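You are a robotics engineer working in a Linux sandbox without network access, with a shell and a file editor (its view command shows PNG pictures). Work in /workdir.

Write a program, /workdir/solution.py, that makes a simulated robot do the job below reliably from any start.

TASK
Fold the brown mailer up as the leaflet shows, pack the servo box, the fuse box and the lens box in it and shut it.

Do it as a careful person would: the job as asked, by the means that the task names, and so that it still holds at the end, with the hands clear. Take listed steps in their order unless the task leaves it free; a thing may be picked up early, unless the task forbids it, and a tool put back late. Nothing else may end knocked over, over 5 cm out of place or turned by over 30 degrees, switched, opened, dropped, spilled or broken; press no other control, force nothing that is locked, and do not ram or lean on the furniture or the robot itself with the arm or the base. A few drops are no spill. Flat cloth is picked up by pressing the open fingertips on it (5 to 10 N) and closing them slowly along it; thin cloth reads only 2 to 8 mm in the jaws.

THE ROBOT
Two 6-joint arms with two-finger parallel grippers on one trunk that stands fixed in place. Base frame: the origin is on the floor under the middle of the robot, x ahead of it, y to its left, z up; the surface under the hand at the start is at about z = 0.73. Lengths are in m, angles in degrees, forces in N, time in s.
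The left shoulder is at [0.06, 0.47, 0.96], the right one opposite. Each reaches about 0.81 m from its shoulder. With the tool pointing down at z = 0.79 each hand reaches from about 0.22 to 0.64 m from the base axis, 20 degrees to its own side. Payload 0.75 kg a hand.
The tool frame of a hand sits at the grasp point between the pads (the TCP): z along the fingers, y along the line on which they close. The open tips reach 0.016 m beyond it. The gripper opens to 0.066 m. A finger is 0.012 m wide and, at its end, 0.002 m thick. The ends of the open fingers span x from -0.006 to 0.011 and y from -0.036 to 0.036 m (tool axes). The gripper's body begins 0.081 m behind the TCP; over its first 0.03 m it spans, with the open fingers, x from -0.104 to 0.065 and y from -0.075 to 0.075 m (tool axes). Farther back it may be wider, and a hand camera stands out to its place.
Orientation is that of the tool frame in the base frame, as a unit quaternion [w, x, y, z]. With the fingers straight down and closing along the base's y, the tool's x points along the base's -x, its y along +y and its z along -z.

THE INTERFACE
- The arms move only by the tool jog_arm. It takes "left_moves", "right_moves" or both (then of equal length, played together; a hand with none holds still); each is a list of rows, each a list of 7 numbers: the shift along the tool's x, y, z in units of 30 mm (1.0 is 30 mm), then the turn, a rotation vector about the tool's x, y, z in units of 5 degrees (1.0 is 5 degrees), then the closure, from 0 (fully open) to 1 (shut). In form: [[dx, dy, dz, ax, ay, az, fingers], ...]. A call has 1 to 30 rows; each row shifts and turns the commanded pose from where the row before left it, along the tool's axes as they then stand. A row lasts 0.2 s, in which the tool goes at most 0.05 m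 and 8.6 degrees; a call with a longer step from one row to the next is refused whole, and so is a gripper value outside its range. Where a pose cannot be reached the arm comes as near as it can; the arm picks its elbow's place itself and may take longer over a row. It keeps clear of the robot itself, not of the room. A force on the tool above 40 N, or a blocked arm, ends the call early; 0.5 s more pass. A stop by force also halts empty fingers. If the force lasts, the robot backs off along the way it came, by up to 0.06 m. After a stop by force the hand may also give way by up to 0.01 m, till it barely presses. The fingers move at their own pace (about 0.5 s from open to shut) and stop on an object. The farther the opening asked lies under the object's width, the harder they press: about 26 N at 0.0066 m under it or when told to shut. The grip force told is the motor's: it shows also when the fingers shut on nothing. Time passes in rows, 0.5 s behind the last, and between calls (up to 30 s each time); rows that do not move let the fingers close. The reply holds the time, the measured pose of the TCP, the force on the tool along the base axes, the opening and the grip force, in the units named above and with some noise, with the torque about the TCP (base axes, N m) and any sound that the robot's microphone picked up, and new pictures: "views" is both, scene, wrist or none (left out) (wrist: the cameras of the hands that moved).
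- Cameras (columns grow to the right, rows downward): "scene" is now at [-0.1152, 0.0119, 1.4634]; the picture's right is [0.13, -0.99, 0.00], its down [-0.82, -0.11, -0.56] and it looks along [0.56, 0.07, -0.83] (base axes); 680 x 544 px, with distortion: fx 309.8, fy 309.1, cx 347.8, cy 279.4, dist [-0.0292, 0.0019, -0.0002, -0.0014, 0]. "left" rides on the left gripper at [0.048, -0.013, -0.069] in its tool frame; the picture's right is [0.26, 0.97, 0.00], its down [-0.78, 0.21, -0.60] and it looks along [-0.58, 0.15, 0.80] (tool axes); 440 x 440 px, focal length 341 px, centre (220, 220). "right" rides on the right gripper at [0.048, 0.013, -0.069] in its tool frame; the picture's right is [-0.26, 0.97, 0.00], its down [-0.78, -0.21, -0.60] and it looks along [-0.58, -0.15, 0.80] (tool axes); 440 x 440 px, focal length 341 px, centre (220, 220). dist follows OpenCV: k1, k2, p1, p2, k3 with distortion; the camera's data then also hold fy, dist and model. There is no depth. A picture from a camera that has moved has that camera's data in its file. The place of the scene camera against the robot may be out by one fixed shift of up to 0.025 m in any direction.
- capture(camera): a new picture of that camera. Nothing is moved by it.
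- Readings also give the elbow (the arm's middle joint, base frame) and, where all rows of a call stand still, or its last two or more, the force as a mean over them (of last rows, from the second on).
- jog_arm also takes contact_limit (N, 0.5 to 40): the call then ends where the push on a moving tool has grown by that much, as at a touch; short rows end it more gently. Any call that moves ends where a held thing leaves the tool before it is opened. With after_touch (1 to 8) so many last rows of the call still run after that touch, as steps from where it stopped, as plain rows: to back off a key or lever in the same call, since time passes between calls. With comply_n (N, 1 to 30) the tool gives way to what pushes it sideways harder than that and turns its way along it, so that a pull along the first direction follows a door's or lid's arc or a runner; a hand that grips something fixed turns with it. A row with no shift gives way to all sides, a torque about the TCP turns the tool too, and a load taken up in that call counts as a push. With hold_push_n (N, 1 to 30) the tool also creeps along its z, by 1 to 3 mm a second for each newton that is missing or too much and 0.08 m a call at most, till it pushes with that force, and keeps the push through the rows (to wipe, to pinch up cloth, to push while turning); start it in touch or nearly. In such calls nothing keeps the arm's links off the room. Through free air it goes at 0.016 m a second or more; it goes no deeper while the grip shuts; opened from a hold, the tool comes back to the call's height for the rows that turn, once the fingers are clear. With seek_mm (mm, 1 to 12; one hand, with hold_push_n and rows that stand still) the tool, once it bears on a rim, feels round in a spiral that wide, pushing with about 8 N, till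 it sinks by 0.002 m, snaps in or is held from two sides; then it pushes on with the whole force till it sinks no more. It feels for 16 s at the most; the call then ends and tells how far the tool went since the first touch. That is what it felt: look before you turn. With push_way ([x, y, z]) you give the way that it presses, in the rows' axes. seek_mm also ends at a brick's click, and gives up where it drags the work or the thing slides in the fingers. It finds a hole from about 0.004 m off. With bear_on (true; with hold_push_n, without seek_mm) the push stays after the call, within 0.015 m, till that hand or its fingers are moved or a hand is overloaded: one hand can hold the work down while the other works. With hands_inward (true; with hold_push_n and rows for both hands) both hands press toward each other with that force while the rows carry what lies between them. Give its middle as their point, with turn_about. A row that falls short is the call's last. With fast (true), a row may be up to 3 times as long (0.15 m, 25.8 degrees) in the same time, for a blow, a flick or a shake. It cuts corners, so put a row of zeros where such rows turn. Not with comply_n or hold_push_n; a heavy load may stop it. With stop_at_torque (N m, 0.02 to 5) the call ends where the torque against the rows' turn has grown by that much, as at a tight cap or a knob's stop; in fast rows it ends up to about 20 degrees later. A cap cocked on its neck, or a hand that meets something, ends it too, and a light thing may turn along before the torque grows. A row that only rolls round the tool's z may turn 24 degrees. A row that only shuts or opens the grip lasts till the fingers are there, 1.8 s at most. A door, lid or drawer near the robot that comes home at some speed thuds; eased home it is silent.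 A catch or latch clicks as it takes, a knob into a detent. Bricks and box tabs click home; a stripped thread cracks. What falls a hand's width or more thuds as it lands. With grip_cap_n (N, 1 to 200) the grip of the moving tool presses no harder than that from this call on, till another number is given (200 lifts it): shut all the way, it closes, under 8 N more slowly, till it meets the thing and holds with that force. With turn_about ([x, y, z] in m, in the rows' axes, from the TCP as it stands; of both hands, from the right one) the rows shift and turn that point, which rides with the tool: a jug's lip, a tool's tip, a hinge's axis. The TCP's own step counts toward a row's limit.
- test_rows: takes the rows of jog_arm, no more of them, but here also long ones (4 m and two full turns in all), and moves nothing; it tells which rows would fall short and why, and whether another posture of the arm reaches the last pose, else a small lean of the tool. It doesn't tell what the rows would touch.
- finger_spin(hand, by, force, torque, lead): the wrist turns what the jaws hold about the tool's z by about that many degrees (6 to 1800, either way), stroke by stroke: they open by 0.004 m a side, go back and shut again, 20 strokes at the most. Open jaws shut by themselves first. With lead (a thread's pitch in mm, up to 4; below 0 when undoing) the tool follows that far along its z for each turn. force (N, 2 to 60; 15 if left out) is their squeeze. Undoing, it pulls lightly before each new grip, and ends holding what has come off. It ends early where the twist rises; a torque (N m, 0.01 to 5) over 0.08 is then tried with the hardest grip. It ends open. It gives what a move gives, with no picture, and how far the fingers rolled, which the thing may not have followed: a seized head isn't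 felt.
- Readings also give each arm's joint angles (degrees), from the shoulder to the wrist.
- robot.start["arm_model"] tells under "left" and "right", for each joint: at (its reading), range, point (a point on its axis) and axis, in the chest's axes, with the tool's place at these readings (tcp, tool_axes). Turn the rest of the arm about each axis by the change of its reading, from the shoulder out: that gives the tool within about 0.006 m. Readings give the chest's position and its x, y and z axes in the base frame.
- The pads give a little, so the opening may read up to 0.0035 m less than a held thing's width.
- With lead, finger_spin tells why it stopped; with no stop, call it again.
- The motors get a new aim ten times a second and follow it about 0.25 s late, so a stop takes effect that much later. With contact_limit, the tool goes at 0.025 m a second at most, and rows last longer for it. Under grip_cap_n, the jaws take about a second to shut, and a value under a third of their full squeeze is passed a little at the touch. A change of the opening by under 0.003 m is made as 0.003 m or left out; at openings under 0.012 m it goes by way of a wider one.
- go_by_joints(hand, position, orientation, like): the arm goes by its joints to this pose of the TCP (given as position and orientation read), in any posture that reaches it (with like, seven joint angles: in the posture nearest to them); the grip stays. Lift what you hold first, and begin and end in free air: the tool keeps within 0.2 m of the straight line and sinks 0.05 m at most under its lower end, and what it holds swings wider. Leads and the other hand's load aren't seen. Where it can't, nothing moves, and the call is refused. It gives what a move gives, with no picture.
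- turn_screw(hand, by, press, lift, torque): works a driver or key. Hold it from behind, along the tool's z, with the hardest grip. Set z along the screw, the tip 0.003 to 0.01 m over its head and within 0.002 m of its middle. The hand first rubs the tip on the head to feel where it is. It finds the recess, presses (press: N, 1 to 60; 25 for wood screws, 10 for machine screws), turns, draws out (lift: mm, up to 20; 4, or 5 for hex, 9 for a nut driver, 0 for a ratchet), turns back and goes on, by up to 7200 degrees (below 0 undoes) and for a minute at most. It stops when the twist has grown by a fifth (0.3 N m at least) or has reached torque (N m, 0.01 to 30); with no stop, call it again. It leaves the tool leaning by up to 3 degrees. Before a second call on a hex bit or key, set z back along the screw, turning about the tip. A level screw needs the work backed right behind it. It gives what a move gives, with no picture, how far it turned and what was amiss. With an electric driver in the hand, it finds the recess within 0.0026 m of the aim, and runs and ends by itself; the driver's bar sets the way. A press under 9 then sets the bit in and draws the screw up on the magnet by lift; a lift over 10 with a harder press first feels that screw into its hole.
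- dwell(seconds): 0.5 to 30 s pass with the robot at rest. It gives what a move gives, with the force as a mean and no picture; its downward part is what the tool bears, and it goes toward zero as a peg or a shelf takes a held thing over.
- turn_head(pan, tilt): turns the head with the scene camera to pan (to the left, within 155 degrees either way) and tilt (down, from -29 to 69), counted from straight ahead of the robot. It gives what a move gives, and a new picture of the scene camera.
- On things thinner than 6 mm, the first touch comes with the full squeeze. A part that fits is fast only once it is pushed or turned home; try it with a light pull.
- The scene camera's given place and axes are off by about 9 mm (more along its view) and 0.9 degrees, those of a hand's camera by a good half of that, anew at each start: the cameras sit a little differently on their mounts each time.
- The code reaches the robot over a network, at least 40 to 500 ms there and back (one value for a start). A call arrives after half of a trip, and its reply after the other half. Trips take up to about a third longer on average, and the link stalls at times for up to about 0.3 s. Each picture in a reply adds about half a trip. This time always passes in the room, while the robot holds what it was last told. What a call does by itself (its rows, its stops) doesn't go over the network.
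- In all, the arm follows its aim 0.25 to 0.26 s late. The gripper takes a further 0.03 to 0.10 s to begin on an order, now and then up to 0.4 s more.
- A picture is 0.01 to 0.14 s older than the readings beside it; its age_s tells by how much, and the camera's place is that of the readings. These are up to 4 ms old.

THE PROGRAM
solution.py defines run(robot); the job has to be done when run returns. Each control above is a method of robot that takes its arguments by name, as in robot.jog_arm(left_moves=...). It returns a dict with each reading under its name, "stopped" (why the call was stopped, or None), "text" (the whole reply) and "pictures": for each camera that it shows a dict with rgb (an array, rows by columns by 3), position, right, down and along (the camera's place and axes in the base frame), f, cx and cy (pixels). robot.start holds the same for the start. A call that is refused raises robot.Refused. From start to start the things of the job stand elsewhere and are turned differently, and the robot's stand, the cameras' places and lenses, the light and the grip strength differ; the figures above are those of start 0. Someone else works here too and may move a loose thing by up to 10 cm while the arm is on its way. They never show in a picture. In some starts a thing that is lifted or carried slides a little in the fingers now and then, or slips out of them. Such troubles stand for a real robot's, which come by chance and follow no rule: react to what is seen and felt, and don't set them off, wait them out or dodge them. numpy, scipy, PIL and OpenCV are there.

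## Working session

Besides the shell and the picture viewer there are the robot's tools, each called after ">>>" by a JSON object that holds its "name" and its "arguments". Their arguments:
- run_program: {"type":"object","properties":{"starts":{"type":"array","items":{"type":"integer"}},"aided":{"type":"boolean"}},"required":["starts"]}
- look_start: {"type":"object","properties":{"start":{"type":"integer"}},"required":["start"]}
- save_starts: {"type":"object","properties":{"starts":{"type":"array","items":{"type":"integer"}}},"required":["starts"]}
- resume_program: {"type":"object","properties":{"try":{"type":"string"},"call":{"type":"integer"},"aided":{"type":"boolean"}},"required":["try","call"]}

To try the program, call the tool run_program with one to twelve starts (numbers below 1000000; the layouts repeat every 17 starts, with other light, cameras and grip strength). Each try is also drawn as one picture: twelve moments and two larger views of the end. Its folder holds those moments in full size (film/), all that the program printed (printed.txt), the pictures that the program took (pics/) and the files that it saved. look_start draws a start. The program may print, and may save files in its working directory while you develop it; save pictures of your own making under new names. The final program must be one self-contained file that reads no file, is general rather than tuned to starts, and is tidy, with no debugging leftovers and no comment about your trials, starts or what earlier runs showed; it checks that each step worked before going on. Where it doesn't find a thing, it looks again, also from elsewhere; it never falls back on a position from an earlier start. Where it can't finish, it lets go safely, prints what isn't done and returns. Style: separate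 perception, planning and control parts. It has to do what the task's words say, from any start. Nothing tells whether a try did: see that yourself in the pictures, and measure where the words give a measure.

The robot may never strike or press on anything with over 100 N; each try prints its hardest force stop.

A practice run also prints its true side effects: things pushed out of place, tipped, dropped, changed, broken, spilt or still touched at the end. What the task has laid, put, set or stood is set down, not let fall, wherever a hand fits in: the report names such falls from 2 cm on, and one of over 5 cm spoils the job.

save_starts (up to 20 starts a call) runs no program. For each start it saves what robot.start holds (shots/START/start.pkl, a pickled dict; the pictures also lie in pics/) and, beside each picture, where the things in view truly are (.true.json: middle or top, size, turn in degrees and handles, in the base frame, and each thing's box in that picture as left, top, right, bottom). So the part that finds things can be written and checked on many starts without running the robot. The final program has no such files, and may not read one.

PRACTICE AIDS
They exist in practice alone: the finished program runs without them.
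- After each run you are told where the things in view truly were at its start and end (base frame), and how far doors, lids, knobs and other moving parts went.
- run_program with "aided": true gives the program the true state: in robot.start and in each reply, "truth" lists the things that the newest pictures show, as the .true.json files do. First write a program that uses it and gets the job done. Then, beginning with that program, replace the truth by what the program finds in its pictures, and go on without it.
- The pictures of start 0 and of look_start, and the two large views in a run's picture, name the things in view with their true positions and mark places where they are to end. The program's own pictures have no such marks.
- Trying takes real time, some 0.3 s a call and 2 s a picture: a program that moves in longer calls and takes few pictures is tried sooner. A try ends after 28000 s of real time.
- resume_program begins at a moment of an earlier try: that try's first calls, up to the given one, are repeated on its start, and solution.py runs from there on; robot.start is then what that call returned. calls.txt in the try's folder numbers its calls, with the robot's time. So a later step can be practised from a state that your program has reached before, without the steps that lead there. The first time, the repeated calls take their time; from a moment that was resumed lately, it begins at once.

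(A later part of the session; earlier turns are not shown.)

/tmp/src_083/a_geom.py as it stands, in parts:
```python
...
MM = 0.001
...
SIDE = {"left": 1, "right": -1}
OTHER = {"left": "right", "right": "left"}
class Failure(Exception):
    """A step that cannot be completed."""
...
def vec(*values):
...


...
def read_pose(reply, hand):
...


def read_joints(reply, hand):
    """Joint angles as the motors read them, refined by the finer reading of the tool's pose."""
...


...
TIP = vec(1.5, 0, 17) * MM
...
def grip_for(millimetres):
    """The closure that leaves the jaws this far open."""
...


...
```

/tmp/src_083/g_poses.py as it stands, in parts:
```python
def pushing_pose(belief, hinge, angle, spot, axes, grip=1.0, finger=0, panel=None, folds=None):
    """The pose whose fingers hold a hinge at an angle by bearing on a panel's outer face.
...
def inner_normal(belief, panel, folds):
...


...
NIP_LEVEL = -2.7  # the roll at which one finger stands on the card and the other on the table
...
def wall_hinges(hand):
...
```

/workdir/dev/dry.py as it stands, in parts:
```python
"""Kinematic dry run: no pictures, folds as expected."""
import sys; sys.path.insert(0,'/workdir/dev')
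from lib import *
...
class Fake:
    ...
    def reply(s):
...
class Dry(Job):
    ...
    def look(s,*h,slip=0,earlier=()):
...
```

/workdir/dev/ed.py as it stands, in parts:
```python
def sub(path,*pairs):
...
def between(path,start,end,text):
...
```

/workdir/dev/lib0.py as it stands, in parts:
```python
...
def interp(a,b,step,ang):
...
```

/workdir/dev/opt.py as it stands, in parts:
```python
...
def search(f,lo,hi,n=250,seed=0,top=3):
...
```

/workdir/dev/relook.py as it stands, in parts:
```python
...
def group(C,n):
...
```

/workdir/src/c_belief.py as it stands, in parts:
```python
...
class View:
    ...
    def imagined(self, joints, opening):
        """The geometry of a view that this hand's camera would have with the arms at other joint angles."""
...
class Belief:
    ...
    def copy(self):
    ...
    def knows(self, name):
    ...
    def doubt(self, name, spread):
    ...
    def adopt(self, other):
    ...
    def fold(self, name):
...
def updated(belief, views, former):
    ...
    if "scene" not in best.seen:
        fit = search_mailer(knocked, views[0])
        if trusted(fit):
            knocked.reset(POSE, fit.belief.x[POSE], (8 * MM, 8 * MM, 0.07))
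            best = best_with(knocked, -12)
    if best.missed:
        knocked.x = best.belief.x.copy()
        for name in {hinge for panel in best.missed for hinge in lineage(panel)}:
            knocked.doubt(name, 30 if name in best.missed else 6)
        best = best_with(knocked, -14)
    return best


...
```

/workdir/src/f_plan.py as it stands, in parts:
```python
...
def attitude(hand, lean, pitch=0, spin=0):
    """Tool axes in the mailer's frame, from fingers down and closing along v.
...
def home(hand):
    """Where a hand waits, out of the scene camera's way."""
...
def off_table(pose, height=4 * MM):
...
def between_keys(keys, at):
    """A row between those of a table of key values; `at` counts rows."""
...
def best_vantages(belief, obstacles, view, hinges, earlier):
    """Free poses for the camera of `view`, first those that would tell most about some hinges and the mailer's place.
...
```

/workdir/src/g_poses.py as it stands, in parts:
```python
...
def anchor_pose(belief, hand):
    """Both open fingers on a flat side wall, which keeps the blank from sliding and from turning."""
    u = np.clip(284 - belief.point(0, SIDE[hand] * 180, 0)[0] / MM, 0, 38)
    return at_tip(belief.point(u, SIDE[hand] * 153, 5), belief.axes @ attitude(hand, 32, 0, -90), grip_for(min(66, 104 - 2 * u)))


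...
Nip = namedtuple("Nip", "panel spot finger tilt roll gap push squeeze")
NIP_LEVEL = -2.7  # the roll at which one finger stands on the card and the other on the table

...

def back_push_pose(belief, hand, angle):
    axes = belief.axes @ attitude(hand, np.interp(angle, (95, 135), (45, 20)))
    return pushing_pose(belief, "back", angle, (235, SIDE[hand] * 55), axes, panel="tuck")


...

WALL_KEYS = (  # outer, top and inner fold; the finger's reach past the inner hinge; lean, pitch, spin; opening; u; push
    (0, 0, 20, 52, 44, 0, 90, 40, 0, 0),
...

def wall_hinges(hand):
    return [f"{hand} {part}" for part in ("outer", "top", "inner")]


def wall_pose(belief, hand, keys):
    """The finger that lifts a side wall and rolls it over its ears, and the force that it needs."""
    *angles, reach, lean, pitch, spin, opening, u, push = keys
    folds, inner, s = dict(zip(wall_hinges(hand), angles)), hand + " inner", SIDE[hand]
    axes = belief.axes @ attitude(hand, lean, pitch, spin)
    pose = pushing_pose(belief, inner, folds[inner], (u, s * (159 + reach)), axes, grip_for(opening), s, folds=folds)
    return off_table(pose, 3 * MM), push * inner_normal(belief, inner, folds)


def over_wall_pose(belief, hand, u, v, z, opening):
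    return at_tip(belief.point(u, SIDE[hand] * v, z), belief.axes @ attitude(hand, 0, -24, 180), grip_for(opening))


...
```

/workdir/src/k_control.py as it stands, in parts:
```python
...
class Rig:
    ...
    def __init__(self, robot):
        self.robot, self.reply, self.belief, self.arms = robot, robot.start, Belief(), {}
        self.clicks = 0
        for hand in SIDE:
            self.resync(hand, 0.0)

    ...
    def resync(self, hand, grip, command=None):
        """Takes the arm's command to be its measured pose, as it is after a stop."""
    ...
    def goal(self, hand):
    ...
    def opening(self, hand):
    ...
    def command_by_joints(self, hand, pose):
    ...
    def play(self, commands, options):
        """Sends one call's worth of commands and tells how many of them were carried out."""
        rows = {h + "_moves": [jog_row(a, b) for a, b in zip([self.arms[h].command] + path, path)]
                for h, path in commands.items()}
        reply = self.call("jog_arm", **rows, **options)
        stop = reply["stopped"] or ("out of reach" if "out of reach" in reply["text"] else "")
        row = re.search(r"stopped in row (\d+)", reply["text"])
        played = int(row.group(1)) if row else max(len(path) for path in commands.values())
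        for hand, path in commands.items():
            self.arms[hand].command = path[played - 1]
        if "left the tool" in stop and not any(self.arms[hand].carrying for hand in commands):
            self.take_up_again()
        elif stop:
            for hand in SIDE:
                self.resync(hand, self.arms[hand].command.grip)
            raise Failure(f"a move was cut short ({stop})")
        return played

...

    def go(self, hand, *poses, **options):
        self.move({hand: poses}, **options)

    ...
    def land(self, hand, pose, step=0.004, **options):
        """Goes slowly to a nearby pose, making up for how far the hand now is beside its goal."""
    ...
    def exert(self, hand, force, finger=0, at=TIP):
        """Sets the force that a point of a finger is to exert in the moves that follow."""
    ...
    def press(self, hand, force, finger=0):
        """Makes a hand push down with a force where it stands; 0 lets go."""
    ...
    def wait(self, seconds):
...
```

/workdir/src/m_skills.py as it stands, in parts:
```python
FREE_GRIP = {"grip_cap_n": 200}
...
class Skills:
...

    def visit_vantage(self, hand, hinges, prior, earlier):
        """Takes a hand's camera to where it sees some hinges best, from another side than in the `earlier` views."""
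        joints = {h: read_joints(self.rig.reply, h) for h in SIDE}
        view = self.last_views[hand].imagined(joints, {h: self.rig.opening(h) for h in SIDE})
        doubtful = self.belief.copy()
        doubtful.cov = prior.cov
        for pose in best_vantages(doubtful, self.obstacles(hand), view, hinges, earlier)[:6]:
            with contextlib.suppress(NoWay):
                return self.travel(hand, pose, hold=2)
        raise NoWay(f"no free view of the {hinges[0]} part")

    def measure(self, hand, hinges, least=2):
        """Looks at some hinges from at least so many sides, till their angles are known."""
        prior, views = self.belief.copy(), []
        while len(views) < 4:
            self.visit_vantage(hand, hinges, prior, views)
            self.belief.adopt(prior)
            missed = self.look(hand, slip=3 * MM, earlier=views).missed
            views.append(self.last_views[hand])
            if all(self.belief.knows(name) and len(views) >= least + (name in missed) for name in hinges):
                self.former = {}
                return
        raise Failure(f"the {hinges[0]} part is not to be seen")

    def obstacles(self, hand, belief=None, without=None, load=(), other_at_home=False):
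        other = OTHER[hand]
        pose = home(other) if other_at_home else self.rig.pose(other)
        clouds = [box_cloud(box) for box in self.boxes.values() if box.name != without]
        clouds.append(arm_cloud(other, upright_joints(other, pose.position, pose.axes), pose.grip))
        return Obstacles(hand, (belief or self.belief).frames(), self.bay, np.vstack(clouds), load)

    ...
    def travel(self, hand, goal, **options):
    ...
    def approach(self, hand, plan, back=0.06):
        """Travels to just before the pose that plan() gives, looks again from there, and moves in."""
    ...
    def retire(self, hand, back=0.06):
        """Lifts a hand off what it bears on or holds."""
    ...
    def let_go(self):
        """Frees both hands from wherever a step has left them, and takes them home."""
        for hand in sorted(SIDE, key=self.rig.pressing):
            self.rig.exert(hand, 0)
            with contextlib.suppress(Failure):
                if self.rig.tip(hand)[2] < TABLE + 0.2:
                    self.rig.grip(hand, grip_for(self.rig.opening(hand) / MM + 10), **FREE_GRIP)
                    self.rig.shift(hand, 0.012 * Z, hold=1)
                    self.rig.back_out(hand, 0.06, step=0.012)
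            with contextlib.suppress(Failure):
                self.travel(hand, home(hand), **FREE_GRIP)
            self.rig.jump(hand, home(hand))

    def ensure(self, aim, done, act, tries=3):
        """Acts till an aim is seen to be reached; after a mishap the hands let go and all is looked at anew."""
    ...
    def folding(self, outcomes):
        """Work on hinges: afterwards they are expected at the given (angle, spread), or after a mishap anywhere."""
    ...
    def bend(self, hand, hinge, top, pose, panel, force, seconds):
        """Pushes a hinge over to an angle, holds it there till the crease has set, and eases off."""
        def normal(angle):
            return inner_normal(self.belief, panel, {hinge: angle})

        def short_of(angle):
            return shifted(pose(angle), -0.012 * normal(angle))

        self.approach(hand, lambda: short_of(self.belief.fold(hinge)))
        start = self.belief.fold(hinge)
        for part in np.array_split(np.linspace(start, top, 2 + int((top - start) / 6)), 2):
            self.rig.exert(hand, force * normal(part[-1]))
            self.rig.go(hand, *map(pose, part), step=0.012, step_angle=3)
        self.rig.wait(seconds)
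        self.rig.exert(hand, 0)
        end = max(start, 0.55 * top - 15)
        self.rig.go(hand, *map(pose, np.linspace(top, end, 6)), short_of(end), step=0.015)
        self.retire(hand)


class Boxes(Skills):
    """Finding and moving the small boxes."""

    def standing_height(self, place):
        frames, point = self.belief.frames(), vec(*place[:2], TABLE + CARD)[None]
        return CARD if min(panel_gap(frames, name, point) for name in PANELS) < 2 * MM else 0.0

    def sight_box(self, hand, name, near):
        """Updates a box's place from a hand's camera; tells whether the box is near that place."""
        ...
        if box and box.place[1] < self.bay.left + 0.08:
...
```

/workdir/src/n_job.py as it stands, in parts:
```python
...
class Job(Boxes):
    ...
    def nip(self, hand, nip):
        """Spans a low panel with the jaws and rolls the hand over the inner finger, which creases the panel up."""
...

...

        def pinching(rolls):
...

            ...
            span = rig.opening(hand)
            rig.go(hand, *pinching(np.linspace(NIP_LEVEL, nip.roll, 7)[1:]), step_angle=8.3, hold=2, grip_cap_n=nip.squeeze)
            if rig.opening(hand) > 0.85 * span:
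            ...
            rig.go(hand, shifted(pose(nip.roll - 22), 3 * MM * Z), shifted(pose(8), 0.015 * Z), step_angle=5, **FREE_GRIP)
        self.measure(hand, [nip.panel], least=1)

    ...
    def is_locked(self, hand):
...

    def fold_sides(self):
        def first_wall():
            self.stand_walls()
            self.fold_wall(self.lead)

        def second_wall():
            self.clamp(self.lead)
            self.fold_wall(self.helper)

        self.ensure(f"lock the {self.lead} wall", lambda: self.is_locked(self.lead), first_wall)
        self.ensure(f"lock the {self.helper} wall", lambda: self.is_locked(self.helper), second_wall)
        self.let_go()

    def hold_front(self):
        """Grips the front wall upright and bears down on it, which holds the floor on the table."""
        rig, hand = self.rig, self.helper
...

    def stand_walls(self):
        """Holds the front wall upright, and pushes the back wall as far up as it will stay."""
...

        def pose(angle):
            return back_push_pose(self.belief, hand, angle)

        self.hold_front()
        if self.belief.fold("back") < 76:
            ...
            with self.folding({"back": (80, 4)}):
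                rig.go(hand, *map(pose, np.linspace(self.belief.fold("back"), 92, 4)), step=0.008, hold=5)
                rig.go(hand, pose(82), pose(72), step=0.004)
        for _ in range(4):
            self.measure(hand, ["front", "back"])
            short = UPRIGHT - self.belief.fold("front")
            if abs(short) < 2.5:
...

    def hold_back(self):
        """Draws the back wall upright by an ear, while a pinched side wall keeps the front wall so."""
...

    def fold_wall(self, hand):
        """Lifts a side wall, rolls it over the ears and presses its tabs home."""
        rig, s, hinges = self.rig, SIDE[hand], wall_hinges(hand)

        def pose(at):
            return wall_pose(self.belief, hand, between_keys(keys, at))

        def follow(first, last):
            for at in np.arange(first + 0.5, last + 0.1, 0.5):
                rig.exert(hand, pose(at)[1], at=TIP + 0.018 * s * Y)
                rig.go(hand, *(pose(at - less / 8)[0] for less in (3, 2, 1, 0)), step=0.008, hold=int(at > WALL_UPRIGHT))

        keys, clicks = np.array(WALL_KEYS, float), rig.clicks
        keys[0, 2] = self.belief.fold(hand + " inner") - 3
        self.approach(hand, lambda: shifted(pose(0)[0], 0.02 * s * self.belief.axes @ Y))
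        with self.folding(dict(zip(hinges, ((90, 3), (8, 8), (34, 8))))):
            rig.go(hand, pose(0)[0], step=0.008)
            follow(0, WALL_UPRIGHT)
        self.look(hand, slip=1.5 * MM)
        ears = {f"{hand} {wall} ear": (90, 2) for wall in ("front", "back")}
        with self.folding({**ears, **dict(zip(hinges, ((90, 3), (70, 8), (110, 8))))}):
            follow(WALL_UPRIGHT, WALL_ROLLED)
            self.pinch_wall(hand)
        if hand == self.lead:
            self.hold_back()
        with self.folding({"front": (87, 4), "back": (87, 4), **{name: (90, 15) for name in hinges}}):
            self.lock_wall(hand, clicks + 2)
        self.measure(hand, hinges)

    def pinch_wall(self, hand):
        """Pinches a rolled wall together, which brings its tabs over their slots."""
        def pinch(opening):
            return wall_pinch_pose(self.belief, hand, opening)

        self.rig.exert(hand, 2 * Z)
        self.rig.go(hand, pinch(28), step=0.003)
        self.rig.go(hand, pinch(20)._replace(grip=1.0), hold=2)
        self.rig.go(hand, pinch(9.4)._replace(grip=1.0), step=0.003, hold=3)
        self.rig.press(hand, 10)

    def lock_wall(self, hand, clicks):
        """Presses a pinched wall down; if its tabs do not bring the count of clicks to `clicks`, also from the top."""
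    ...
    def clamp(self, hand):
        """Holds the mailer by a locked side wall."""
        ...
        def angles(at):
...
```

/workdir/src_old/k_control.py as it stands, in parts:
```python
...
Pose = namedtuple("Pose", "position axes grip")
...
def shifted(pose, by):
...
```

```bash
cd /workdir; for s in 0 1 4 8 13; do grep -E '^== .*STEP (raise|turn|fold)' runs/084_start$s/log.txt | cut -c1-170; echo; done; dev/L 084_start1 440 480 200
```

```text
== 205 t=452 STEP raise the back wall M290,27,0 li=20 ri=28
== 262 t=638 STEP raise the front wall M282,26,3 b=80 lw=2 ri=23
== 380 t=906 STEP turn the ears in M397,15,-2 f=77 b=75 ri=23
== 458 t=1193 STEP fold and lock the side walls M396,14,-2 f=65 b=66 lfe=97 lbe=89 li=18 rfe=96 rbe=87

== 168 t=343 STEP raise the back wall M277,-25,1 li=29 ri=19
== 224 t=499 STEP raise the front wall M269,-23,4 b=79 lw=2 rt=-4 ri=9
== 343 t=722 STEP turn the ears in M375,-20,0 f=81 b=75 li=28 ri=14
== 422 t=968 STEP fold and lock the side walls M374,-21,0 f=69 b=64 lfe=97 lbe=88 li=28 rfe=97

== 136 t=245 STEP raise the back wall M279,-1,0 li=18 ri=20
== 194 t=402 STEP raise the front wall M272,0,3 b=80 lw=2 rt=-3 ri=11
== 294 t=584 STEP turn the ears in M380,-1,-1 f=81 b=75 ri=15
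== 364 t=779 STEP fold and lock the side walls M379,-1,-1 f=68 b=63 lfe=95 lbe=86 li=17 rfe=95 rbe=87

== 186 t=365 STEP raise the back wall M262,10,-2 li=30 ri=28
== 244 t=523 STEP raise the front wall M257,8,0 b=78 lw=2 ri=24
== 348 t=713 STEP turn the ears in M385,12,-1 f=72 b=73 ri=18
== 419 t=908 STEP fold and lock the side walls M384,15,0 f=62 b=62 lfe=92 lbe=86 li=25 rfe=93 rbe=85

== 151 t=292 STEP raise the back wall M280,-16,0 li=19 ri=18
== 208 t=454 STEP raise the front wall M272,-15,3 b=80 lw=2 rt=-4 ri=10
== 307 t=634 STEP turn the ears in M384,-24,-2 f=81 b=75 ri=13
== 379 t=841 STEP fold and lock the side walls M382,-25,-1 f=69 b=64 lfe=95 lbe=88 li=18 rfe=94 rbe=86

#440 first_wall/stand_walls l:146,56,160 e-0,1,-0 F-9,5,0 w0.0/25 | M374,-22,0 f=89 b=80 lfe=97 rfe=97 ri=14
#441 measure/visit_vantage/travel l:-24,103,189 e-0,-1,29 F1,0,2 w65.7/0 | M374,-22,0 f=89 b=80 lfe=97 rfe=97 ri=14
#442 measure/visit_vantage/travel l:-26,104,158 e-2,-1,-2 F1,-1,2 w65.7/0 | M374,-22,0 f=89 b=80 lfe=97 lbe=88 rfe=97
#444 LOOK first_wall/stand_walls/measure left 4.3s dP7.1,3.6,0.0 missed ['t']
#445 measure/visit_vantage/travel l:-104,29,159 e-2,1,-1 F4,-7,-2 w65.7/0 | M374,-22,0 f=90 b=80 lfe=97 lbe=88 rfe=97 rbe=88 ri=14
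#447 LOOK first_wall/stand_walls/measure left 2.5s dP6.3,3.2,0.0 rbe=85~1(88)! 
#448 fold_wall/approach/travel l:-22,259,76 e-1,-15,4 F5,-1,-3 w39.7/0 | M374,-22,0 f=90 b=80 lfe=97 li=28 rfe=97 rbe=88
#449 fold_wall/approach/travel l:-20,274,74 e0,0,2 F5,-2,-4 w39.7/0 | M374,-22,0 f=90 b=80 lfe=97 li=28 rfe=97 rbe=88
#451 LOOK first_wall/fold_wall/approach left 1.1s dP5.7,2.4,0.3 rbe=85~1(88)! 
#452 first_wall/fold_wall/approach l:-23,233,9 e-3,0,0 F-3,2,3 w39.7/0 | M374,-22,0 f=90 b=80 lfe=97 li=28 rfe=97 rbe=88
#453 first_wall/fold_wall l:-22,211,10 e-2,-1,0 F-4,2,4 w39.7/0 | M374,-22,0 f=90 b=80 lfe=97 lbe=88 li=28 rfe=97 rbe=88
#454 first_wall/fold_wall l:-21,209,17 e-1,0,-0 F-1,2,-4 w39.8/1 | M374,-22,0 f=90 b=80 lfe=97 lbe=88 li=29 rfe=97 rbe=88
#455 first_wall/fold_wall l:-21,205,24 e-1,0,1 F-1,2,-4 w39.7/1 | M374,-22,0 f=90 b=80 lfe=97 lbe=88 lt=2 li=34 rfe=97 rbe=88
#456 first_wall/fold_wall l:-18,208,11 e1,10,-1 F-7,15,9 w40.0/1 | M375,-25,-1 f=91 b=80 lfe=97 lbe=88 li=26 rfe=97 rbe=88
#457 first_wall/fold_wall l:-15,208,4 e4,16,-3 F-8,18,9 w40.0/1 | M376,-27,-1 f=92 b=80 lfe=97 lbe=88 li=19 rfe=97 rbe=88
#458 first_wall/fold_wall l:-13,195,25 e6,11,5 F1,12,5 w39.8/0 | M376,-29,-2 f=92 b=80 lfe=97 lbe=88 li=42 rfe=97 rbe=88
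#459 first_wall/fold_wall l:-23,170,39 e-2,-3,2 F0,3,-6 w39.7/0 | M376,-29,-2 f=92 b=79 lfe=97 lbe=88 lo=11 lt=7 li=46 rfe=97 rbe=88
#460 first_wall/fold_wall l:-18,164,55 e-2,-2,1 F1,3,-4 w39.6/0 | M376,-29,-2 f=92 b=79 lfe=97 lbe=88 lo=16 lt=11 li=57 rfe=97 rbe=88
#461 first_wall/fold_wall l:-12,151,70 e-1,-1,2 F-0,2,-4 w36.5/0 | M376,-29,-2 f=92 b=79 lfe=97 lbe=88 lo=24 lt=12 li=65 rfe=97 rbe=88
#462 first_wall/fold_wall l:-4,121,83 e-4,-1,-0 F-4,6,3 w36.9/0 | M376,-29,-2 f=92 b=79 lfe=97 lbe=88 lo=24 lt=11 li=72 rfe=97 rbe=88
#463 first_wall/fold_wall l:3,84,85 e-5,-2,-1 F-3,6,3 w33.8/0 | M376,-29,-2 f=92 b=79 lfe=97 lbe=88 lo=7 li=41 rfe=97 rbe=88
#464 first_wall/fold_wall l:8,113,81 e-1,-2,1 F4,-6,-3 w33.8/0 | M376,-29,-2 f=92 b=79 lfe=97 lbe=88 lo=7 li=41 rfe=97 rbe=88
#465 first_wall/fold_wall l:9,137,66 e0,1,2 F0,-2,2 w33.8/0 | M376,-29,-2 f=92 b=79 lfe=97 lbe=88 lo=7 li=41 rfe=97 rbe=88
#466 first_wall/fold_wall l:6,118,69 e-3,-4,0 F-3,6,2 w33.8/0 | M376,-29,-2 f=92 b=79 lfe=97 lbe=88 lo=7 li=41 rfe=97 rbe=88
#467 first_wall/fold_wall l:4,103,70 e-6,-5,-1 F-3,5,2 w33.8/0 | M376,-29,-2 f=92 b=79 lfe=97 lbe=88 lo=7 li=41 rfe=97 rbe=88
#469 LOOK first_wall/fold_wall left 5.5s dP5.6,2.6,0.3 t=-1~3 lw=2~4 lt=8~9(-1)! li=34~9(41)! rfe=96~5 rbe=85~5(88)! rw=-1~5 ri=14~3 
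#470 first_wall/fold_wall l:1,99,65 e-8,-4,-6 F-4,6,3 w33.8/0 | M376,-28,-2 f=92 b=79 lfe=97 lbe=88 lo=7 li=41 rfe=97
#471 first_wall/fold_wall l:1,105,56 e-8,6,-12 F-2,5,2 w33.8/0 | M376,-28,-1 f=92 b=79 lfe=97 lbe=88 lo=7 li=41 rfe=97
#472 first_wall/fold_wall l:6,108,54 e-2,10,-12 F-3,6,2 w33.8/0 | M376,-28,-1 f=91 b=79 lfe=97 lbe=88 lo=7 li=41 rfe=97
#473 first_wall/fold_wall l:9,111,52 e1,15,-11 F-4,6,1 w33.8/0 | M376,-28,-1 f=91 b=79 lfe=97 lbe=88 lo=7 li=41 rfe=97
#474 first_wall/fold_wall l:10,109,52 e2,15,-9 F-4,7,2 w33.8/0 | M376,-28,-1 f=91 b=79 lfe=97 lbe=88 lo=7 li=41 rfe=97
#475 first_wall/fold_wall l:11,107,52 e4,13,-5 F-4,6,1 w33.8/0 | M376,-28,-1 f=91 b=79 lfe=97 lbe=88 lo=7 li=41 rfe=97
#476 first_wall/fold_wall l:12,100,46 e4,10,-4 F-4,6,2 w36.9/0 | M376,-28,-1 f=91 b=79 lfe=97 lbe=88 lo=7 li=41 rfe=97
#477 first_wall/fold_wall l:10,94,38 e3,7,-2 F-3,6,2 w36.9/0 | M376,-28,-1 f=91 b=79 lfe=97 lbe=88 lo=7 li=41 rfe=97
#478 first_wall/fold_wall l:10,89,26 e2,5,-1 F-2,6,3 w36.9/0 | M376,-28,-1 f=91 b=79 lfe=97 lbe=88 lo=7 li=41 rfe=97
#479 first_wall/fold_wall l:10,85,14 e2,2,1 F-3,4,2 w36.9/0 | M376,-28,-1 f=91 b=79 lfe=97 lbe=88 lo=7 li=41 rfe=97
#480 first_wall/fold_wall/pinch_wall l:9,79,15 e1,-2,3 F-3,6,3 w27.8/0 | M376,-28,-1 f=91 b=79 lfe=97 lbe=90 lo=7 li=41 rfe=97
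```

```bash
cd /workdir; cp -r src /tmp/src_084; cat > /tmp/e1.py <<'EOF'
import sys; sys.path.insert(0,'/workdir/dev')
from ed import *
# --- measure
between('m_skills.py','    def visit_vantage(','    def obstacles(','''    def visit_vantage(self, hand, hinges, prior, earlier):
        """Takes a hand's camera, if it can, to where it sees some hinges best, from another side than `earlier`."""
        joints = {h: read_joints(self.rig.reply, h) for h in SIDE}
        view = self.last_views[hand].imagined(joints, {h: self.rig.opening(h) for h in SIDE})
        doubtful = self.belief.copy()
        doubtful.cov = prior.cov
        for pose in best_vantages(doubtful, self.obstacles(hand), view, hinges, earlier)[:6]:
            with contextlib.suppress(NoWay):
                self.travel(hand, pose, hold=2)
                return True
        return False

    def measure(self, hand, hinges, least=2):
        """Looks at some hinges till their angles are known; where there is room, from at least so many sides."""
        prior, views = self.belief.copy(), []
        while len(views) < 4 and self.visit_vantage(hand, hinges, prior, views):
            self.belief.adopt(prior)
            missed = self.look(hand, slip=3 * MM, earlier=views).missed
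            views.append(self.last_views[hand])
            if all(self.belief.knows(name) and len(views) >= least + (name in missed) for name in hinges):
                break
        if not all(map(self.belief.knows, hinges)):
            raise Failure(f"the {hinges[0]} part is not to be seen")
        self.former = {}

''')
sub('m_skills.py','for hand in sorted(SIDE, key=self.rig.pressing):','for hand in (self.rig.last_moved, OTHER[self.rig.last_moved]):')
between('m_skills.py','''        start = self.belief.fold(hinge)
        for part''','''

class Boxes''','''        angles = np.linspace(self.belief.fold(hinge), top, 2 + int((top - self.belief.fold(hinge)) / 6))
        try:
            for part in np.array_split(angles, 2):
                rig.exert(hand, force * normal(part[-1]))
                rig.go(hand, *map(pose, part), step=0.012, step_angle=3)
            rig.wait(seconds)
        finally:
            reached = min(angles, key=lambda angle: np.linalg.norm(pose(angle).position - rig.goal(hand).position))
            end = max(angles[0], 0.55 * reached - 15)
            rig.exert(hand, 0)
            rig.go(hand, *map(pose, np.linspace(reached, end, 6)), short_of(end), step=0.015)
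        self.retire(hand)
''')
sub('m_skills.py','''crease has set, and eases off."""
''','''crease has set, and eases off."""
        rig = self.rig

''')
# --- small shortfalls
sub('k_control.py','''        self.clicks = 0
''','''        self.clicks, self.last_moved = 0, "left"
''')
between('k_control.py','''        stop = reply["stopped"] or''','''    def go(self''','''        row = re.search(r"stopped in row (\\d+)", reply["text"])
        played = int(row.group(1)) if row else max(len(path) for path in commands.values())
        for hand, path in commands.items():
            self.arms[hand].command, self.last_moved = path[played - 1], hand
        stop = reply["stopped"] or ("out of reach" if "out of reach" in reply["text"] else "")
        if stop:
            if not self.is_harmless(stop, reply["text"], commands):
                for hand in SIDE:
                    self.resync(hand, self.arms[hand].command.grip)
                raise Failure(f"a move was cut short ({stop})")
            self.take_up_again()
        return played

    def is_harmless(self, stop, text, hands):
        if stop == "out of reach":
            shortfalls = re.findall(r"short by ([\\d.]+) m and ([\\d.]+) degrees", text)
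            return bool(shortfalls) and all(float(way) < 0.012 and float(angle) < 5 for way, angle in shortfalls)
        return "left the tool" in stop and not any(self.arms[hand].carrying for hand in hands)

    def take_up_again(self):
        """Restores the commands after a harmless stop, which may have changed them."""
        for hand, arm in self.arms.items():
            try:
                self.command_by_joints(hand, arm.command)
            except Failure:
                self.command_by_joints(hand, Pose(*read_pose(self.reply, hand), arm.command.grip))

''')
# --- poses
sub('g_poses.py','SIDE[hand] * 153, 5)','SIDE[hand] * 151, 5)',
 'NIP_LEVEL = -2.7  # the roll at which one finger stands on the card and the other on the table','NIP_LEVEL = -3.6  # the roll at which one finger stands on the card and the other just bears on the table',
 '''def back_push_pose(belief, hand, angle):
    axes = belief.axes @ attitude(hand, np.interp(angle, (95, 135), (45, 20)))
    return pushing_pose(belief, "back", angle, (235, SIDE[hand] * 55), axes, panel="tuck")''',
 '''def back_push_pose(belief, hand, angle, panel="tuck"):
    """Shut fingers turning the back wall by the tuck or by the lid."""
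    axes = belief.axes @ attitude(hand, np.interp(angle, (95, 135), (45, 20)))
    return pushing_pose(belief, "back", angle, ({"tuck": 248, "lid": 190}[panel], SIDE[hand] * 55), axes, panel=panel)''')
between('g_poses.py','WALL_KEYS = (','def wall_hinges','''WALL_LIFTING = (  # outer, top and inner fold; the finger's reach past the inner hinge; lean, pitch, spin; opening; u; push
    (0, 0, 20, 52, 44, 0, 90, 40, 16, 0),
    (0, 3, 46, 50, 46, 0, 90, 40, 16, 1),
    (2, 4, 44, 34, 46, 0, 90, 40, 0, 1),
    (16, 9, 38, 37, 48, 0, 90, 40, 0, 2),
    (45, 10, 40, 40, 45, 0, 90, 40, 0, 2),
    (88, 10, 42, 41, 40, 0, 90, 40, 0, 2),
    (62, 4, 32, 41, 42, 0, 90, 40, 0, 1),
    (40, 0, 20, 41, 44, 0, 90, 40, 0, 0))
WALL_ROLLING = (
    (90, 6, 34, 6, 14, -24, 180, 34, 8, 3),
    (91, 40, 40, 6, 8, -24, 180, 34, 8, 9),
    (91, 68, 40, 7, 3, -24, 180, 34, 8, 7),
    (91, 88, 42, 9, 0, -24, 180, 34, 8, 4),
    (90, 94, 48, 27, 0, -24, 180, 38, 8, 2),
    (90, 96, 60, 52, 0, -24, 180, 38, 8, 1))


''')
between('g_poses.py','def wall_pose(','def over_wall_pose','''def lifting_keys(belief, hand):
    """Key values for sliding a finger under a side wall's edge, swinging the wall up and letting it spring back."""
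    keys = np.array(WALL_LIFTING, float)
    keys[0, :3] = [belief.fold(name) for name in wall_hinges(hand)] - vec(0, 0, 3)
    keys[1:5, :3] = np.maximum(keys[1:5, :3], keys[0, :3] + (0, 0, 12))
    return keys


def rolling_keys(belief, hand):
    """Key values for pushing a half-raised side wall upright and rolling it over its ears."""
    folds, keys = vec(*map(belief.fold, wall_hinges(hand))), np.array(WALL_ROLLING, float)
    start = keys[0].copy()
    start[:3], start[4] = folds, np.interp(folds.sum(), (60, 130), (36, 14))
    keys[:, 1:3] = np.maximum(keys[:, 1:3], folds[1:])
    keys[0, -1] = np.interp(folds.sum(), (100, 150), (3, 6))
    return np.vstack([start, keys])


def wall_pose(belief, hand, keys):
    """The finger that lifts a side wall or rolls it over its ears, and the direction in which it pushes."""
    *angles, reach, lean, pitch, spin, opening, u, _ = keys
    folds, inner, s = dict(zip(wall_hinges(hand), angles)), hand + " inner", SIDE[hand]
    axes = belief.axes @ attitude(hand, lean, pitch, spin)
    pose = pushing_pose(belief, inner, folds[inner], (u, s * (159 + reach)), axes, grip_for(opening), s, folds=folds)
    return off_table(pose, 1.5 * MM), inner_normal(belief, inner, folds)


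''')
# --- job
between('n_job.py','''            rig.go(hand, *pinching(np.linspace(NIP_LEVEL''','''        self.measure(hand, [nip.panel], least=1)''','''            rolls = np.linspace(NIP_LEVEL, nip.roll, 7)[1:]
            rig.go(hand, *pinching(rolls), step_angle=8.3, hold=2, grip_cap_n=nip.squeeze)
            if rig.opening(hand) > 0.85 * span:
                rig.exert(hand, -Z * nip.push * 0.7, nip.finger)
                rig.go(hand, *pinching(nip.roll - vec(7, 15, 22)), grip_cap_n=6)
                off = shifted(pose(nip.roll - 22), 3 * MM * Z)
            else:
                off = shifted(rig.goal(hand), 8 * MM * Z)._replace(grip=grip_for(rig.opening(hand) / MM + 10))
            rig.exert(hand, 0)
            rig.go(hand, off, shifted(pose(8), 0.018 * Z), step_angle=5, **FREE_GRIP)
''')
between('n_job.py','    def fold_sides(self):','    def hold_front','''    def fold_sides(self):
        def first_wall():
            with self.folding({"front": (87, 3), "back": (87, 3)}):
                self.stand_walls()
                self.fold_wall(self.lead)

        def second_wall():
            self.clamp(self.lead)
            self.fold_wall(self.helper)

        self.ensure(f"lock the {self.lead} wall", lambda: self.is_locked(self.lead), first_wall, tries=4)
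        self.ensure(f"lock the {self.helper} wall", lambda: self.is_locked(self.helper), second_wall, tries=4)
        self.let_go()

''')
sub('n_job.py','''            return back_push_pose(self.belief, hand, angle)

        self.hold_front()''','''            return back_push_pose(self.belief, hand, angle, "lid")

        self.hold_front()''',
'''            self.measure(hand, ["front", "back"])
            short''','''            self.measure(hand, ["front", "back"], least=1)
            short''',
'''np.linspace(self.belief.fold("back"), 92, 4)), step=0.008, hold=5)''','''np.linspace(self.belief.fold("back"), 93, 4)), step=0.008, hold=5)''')
between('n_job.py','    def fold_wall(self, hand):','    def pinch_wall','''    def fold_wall(self, hand):
        """Lifts a side wall, rolls it over the ears and presses its tabs home."""
        hinges = wall_hinges(hand)
        if self.belief.fold(hand + " outer") < 28:
            self.lift_wall(hand)
        clicks = self.rig.clicks
        self.roll_wall(hand)
        with self.folding({name: (90, 15) for name in hinges}):
            self.pinch_wall(hand)
            if hand == self.lead:
                self.hold_back()
            self.lock_wall(hand, clicks + 2)
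        self.measure(hand, hinges)
        if not self.is_locked(hand):
            raise Failure("the wall's tabs have not caught")

    def push_wall(self, hand, keys, hold=0):
        """Takes the finger that bears on a side wall through some rows of key values."""
        def pose(at):
            return wall_pose(self.belief, hand, between_keys(keys, at))

        for at in np.arange(0.5, len(keys) - 0.9, 0.5):
            self.rig.exert(hand, between_keys(keys, at)[-1] * pose(at)[1], at=TIP + 0.018 * SIDE[hand] * Y)
            self.rig.go(hand, *(pose(at - less / 8)[0] for less in (3, 2, 1, 0)), step=0.008, hold=hold)

    def lift_wall(self, hand):
        def start():
            return wall_pose(self.belief, hand, lifting_keys(self.belief, hand)[0])[0]

        self.approach(hand, lambda: shifted(start(), 0.02 * SIDE[hand] * self.belief.axes @ Y))
        keys = lifting_keys(self.belief, hand)
        with self.folding(dict(zip(wall_hinges(hand), ((50, 8), (keys[0, 1] + 2, 4), (keys[0, 2] + 5, 6))))):
            self.rig.go(hand, start(), step=0.008)
            self.push_wall(hand, keys)
        self.retire(hand, 0.04)
        self.measure(hand, wall_hinges(hand), least=1)
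        if self.belief.fold(hand + " outer") < 28:
            raise Failure("the wall has not come up")

    def roll_wall(self, hand):
        def start(gap=0):
            pose, normal = wall_pose(self.belief, hand, rolling_keys(self.belief, hand)[0])
            return shifted(pose, -gap * normal)

        self.approach(hand, lambda: start(8 * MM), back=0.04)
        keys = rolling_keys(self.belief, hand)
        ears = {f"{hand} {wall} ear": (90, 2) for wall in ("front", "back")}
        with self.folding({**ears, **dict(zip(wall_hinges(hand), ((80, 10), (70, 15), (80, 15))))}):
            self.rig.land(hand, start())
            self.push_wall(hand, keys, hold=1)

''')
sub('n_job.py','''step=0.003, hold=3)
        self.rig.press(hand, 10)''','''step=0.003, hold=3)
        if not 5 * MM < self.rig.opening(hand) < 15 * MM:
            raise Failure("the wall has not rolled over")
        self.rig.press(hand, 10)''')
sub('c_belief.py','knocked.doubt(name, 30 if name in best.missed else 6)','knocked.doubt(name, 30 if name in best.missed and (name in former or not belief.knows(name)) else 7)')
EOF
python3 /tmp/e1.py && sed -n 1,200p dev/dry.py | head -120
```

```text
"""Kinematic dry run: no pictures, folds as expected."""
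import sys; sys.path.insert(0,'/workdir/dev')
from lib import *
import lib
NS=Job.__init__.__globals__
BAYS={}; QUICK='-q' in sys.argv; sys.argv=[a for a in sys.argv if a!='-q']
class Refused(Exception): pass
class Fake:
    Refused=Refused
    def __init__(s,start):
        s.start=pickle.load(open(f'/workdir/shots/{start}/start.pkl','rb')); s.n=0; s.t=0
        s.cmd={h:Pose(*read_pose(s.start,h),0.0) for h in SIDE}; s.q={h:read_joints(s.start,h) for h in SIDE}; s.width={h:None for h in SIDE}
    def reply(s):
        s.n+=1; r=dict(stopped=None,text='')
        for h in SIDE:
            q=s.q[h]; tool,axes,piv,d=chain(h,q); sag=SAG_PER_METRE*(d*np.cross(tool-0.12*axes[:,2]-piv,-Z)).sum(1); q=q+sag
            p,a=chain(h,q)[:2]; x,y,z,w=Rotation.from_matrix(a).as_quat(); k=-SIDE[h]; j=np.degrees(q)
            r.update({h+'_wrist_torque':np.zeros(3),h+'_position':p,h+'_orientation':(w,x,y,z),h+'_joint angles':[k*j[0],j[1],0,j[2],k*j[3],j[4],k*j[5]],h+'_gripper_width':0.055 if s.cmd[h].grip==1 and 'nip' in where() else FULL_OPENING*(1-s.cmd[h].grip),h+'_contact_force':np.zeros(3)})
        return r
    def jog_arm(s,**kw):
        for h in SIDE:
            for row in kw.get(h+'_moves',[]):
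                c=s.cmd[h]; s.cmd[h]=Pose(c.position+c.axes@vec(*row[:3])*0.03,c.axes@from_rotvec(np.radians(vec(*row[3:6])*5)),row[6]); s.t+=0.2
                q=inverse_kinematics(h,*s.cmd[h][:2],s.q[h])
                if q is None: raise Failure('OUT OF REACH')
                if np.abs(q-s.q[h]).max()>np.radians(25) or np.any(np.abs(q)>np.radians([175,105,165,178,128,178])): print('   joints',h,where(),np.degrees(q).round(),np.degrees(np.abs(q-s.q[h]).max()).round())
                s.q[h]=q
        s.t+=0.7; return s.reply()
    def go_by_joints(s,hand,position,orientation,**kw):
        w,x,y,z=orientation; s.cmd[hand]=Pose(vec(*position),Rotation.from_quat([x,y,z,w]).as_matrix(),s.cmd[hand].grip); s.q[hand]=upright_joints(hand,*s.cmd[hand][:2]); return s.reply()
    def dwell(s,seconds): s.t+=seconds; return s.reply()
def where():
    f=sys._getframe(); out=[]
    while f:
        if isinstance(f.f_locals.get('self'),Job) and f.f_code.co_name not in('ensure','reach_fold','<lambda>','act'): out.append(f.f_code.co_name)
        f=f.f_back
    return '/'.join(out[::-1][-3:])
class Dry(Job):
    def setup(s,start,bay,rng=None):
        T={t['name']:t for t in json.load(open(f'/workdir/shots/{start}/pics/000_scene.true.json'))['things']}
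        m=T['brown mailer']; s.belief.reset(POSE,vec(*m['centre'][:2],np.radians(m['yaw']+90)),1e-3); s.bay=bay
        s.belief.reset(CALIBRATION,0,1e-4)
        s.true={n:Box(n,vec(*T[n+' box']['centre'][:2],TABLE),T[n+' box']['yaw']) for n in BOX_SIZE}
        for c in ('scene','left','right'): s.last_views[c]=View(c,s.rig.reply)
        for h in SIDE: s.rig.jump(h,home(h))
        s.log=[]
    def get_bearings(s): s.calibrate(CALIBRATION_VIEWS)
    def look(s,*h,slip=0,earlier=()):
        for k in FOLD.values(): s.belief.reset(k,s.belief.x[k],0.01 if s.belief.x[k] else 1e-4)
        s.belief.reset(POSE,s.belief.x[POSE],1e-3)
        for c in h: s.last_views[c]=s.last_views[c].imagined({k:read_joints(s.rig.reply,k) for k in SIDE},{k:s.rig.opening(k) for k in SIDE})
        return Outcome(0,s.belief,set(),set())
    def find_box(s,name):
        if not s.inspect(name,s.true[name].place): raise Failure('cannot inspect '+name)
    def sight_box(s,hand,name,near): s.boxes[name]=s.true[name]; return True
    def check_boxes(s,names): [s.box(n) for n in names]
    def measure(s,hand,hinges,least=2):
        if QUICK: s.look()
        else: super().measure(hand,hinges,least)
    def holds(s,h,w): return True
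    def transfer(s,name,grasp,target,inside=False):
        print(f'   {"pack" if inside else "PARK"} {name} {tuple(grasp)} {s.boxes[name].place[:2].round(3)} -> {target.place[:2].round(3)} {target.yaw%180:.0f}')
        old=s.pick; 
        def pick(n,g):
            ok=old(n,g); s.true[name]=target; return ok
        s.pick=pick
        try: super().transfer(name,grasp,target,inside)
        finally: del s.pick
def main(start,upto=99):
    r=Fake(start); j=Dry(r); j.setup(start,Bay(*BAYS[start],[])); t=time.time(); print('start',start,np.round(j.bay[:3],3),j.lead)
    for name,step in j.steps()[:upto]:
        try: step()
        except Failure as f: print('  FAILED',name,f); break
    print(f'  calls {r.n} sim {r.t:.0f}s cpu {time.time()-t:.0f}s')
if __name__=='__main__':
    BAYS.update(pickle.load(open('/workdir/dev/bays.pkl','rb')))
    upto=int(sys.argv[1])
    for s in sys.argv[2:]: main(int(s),upto)
```

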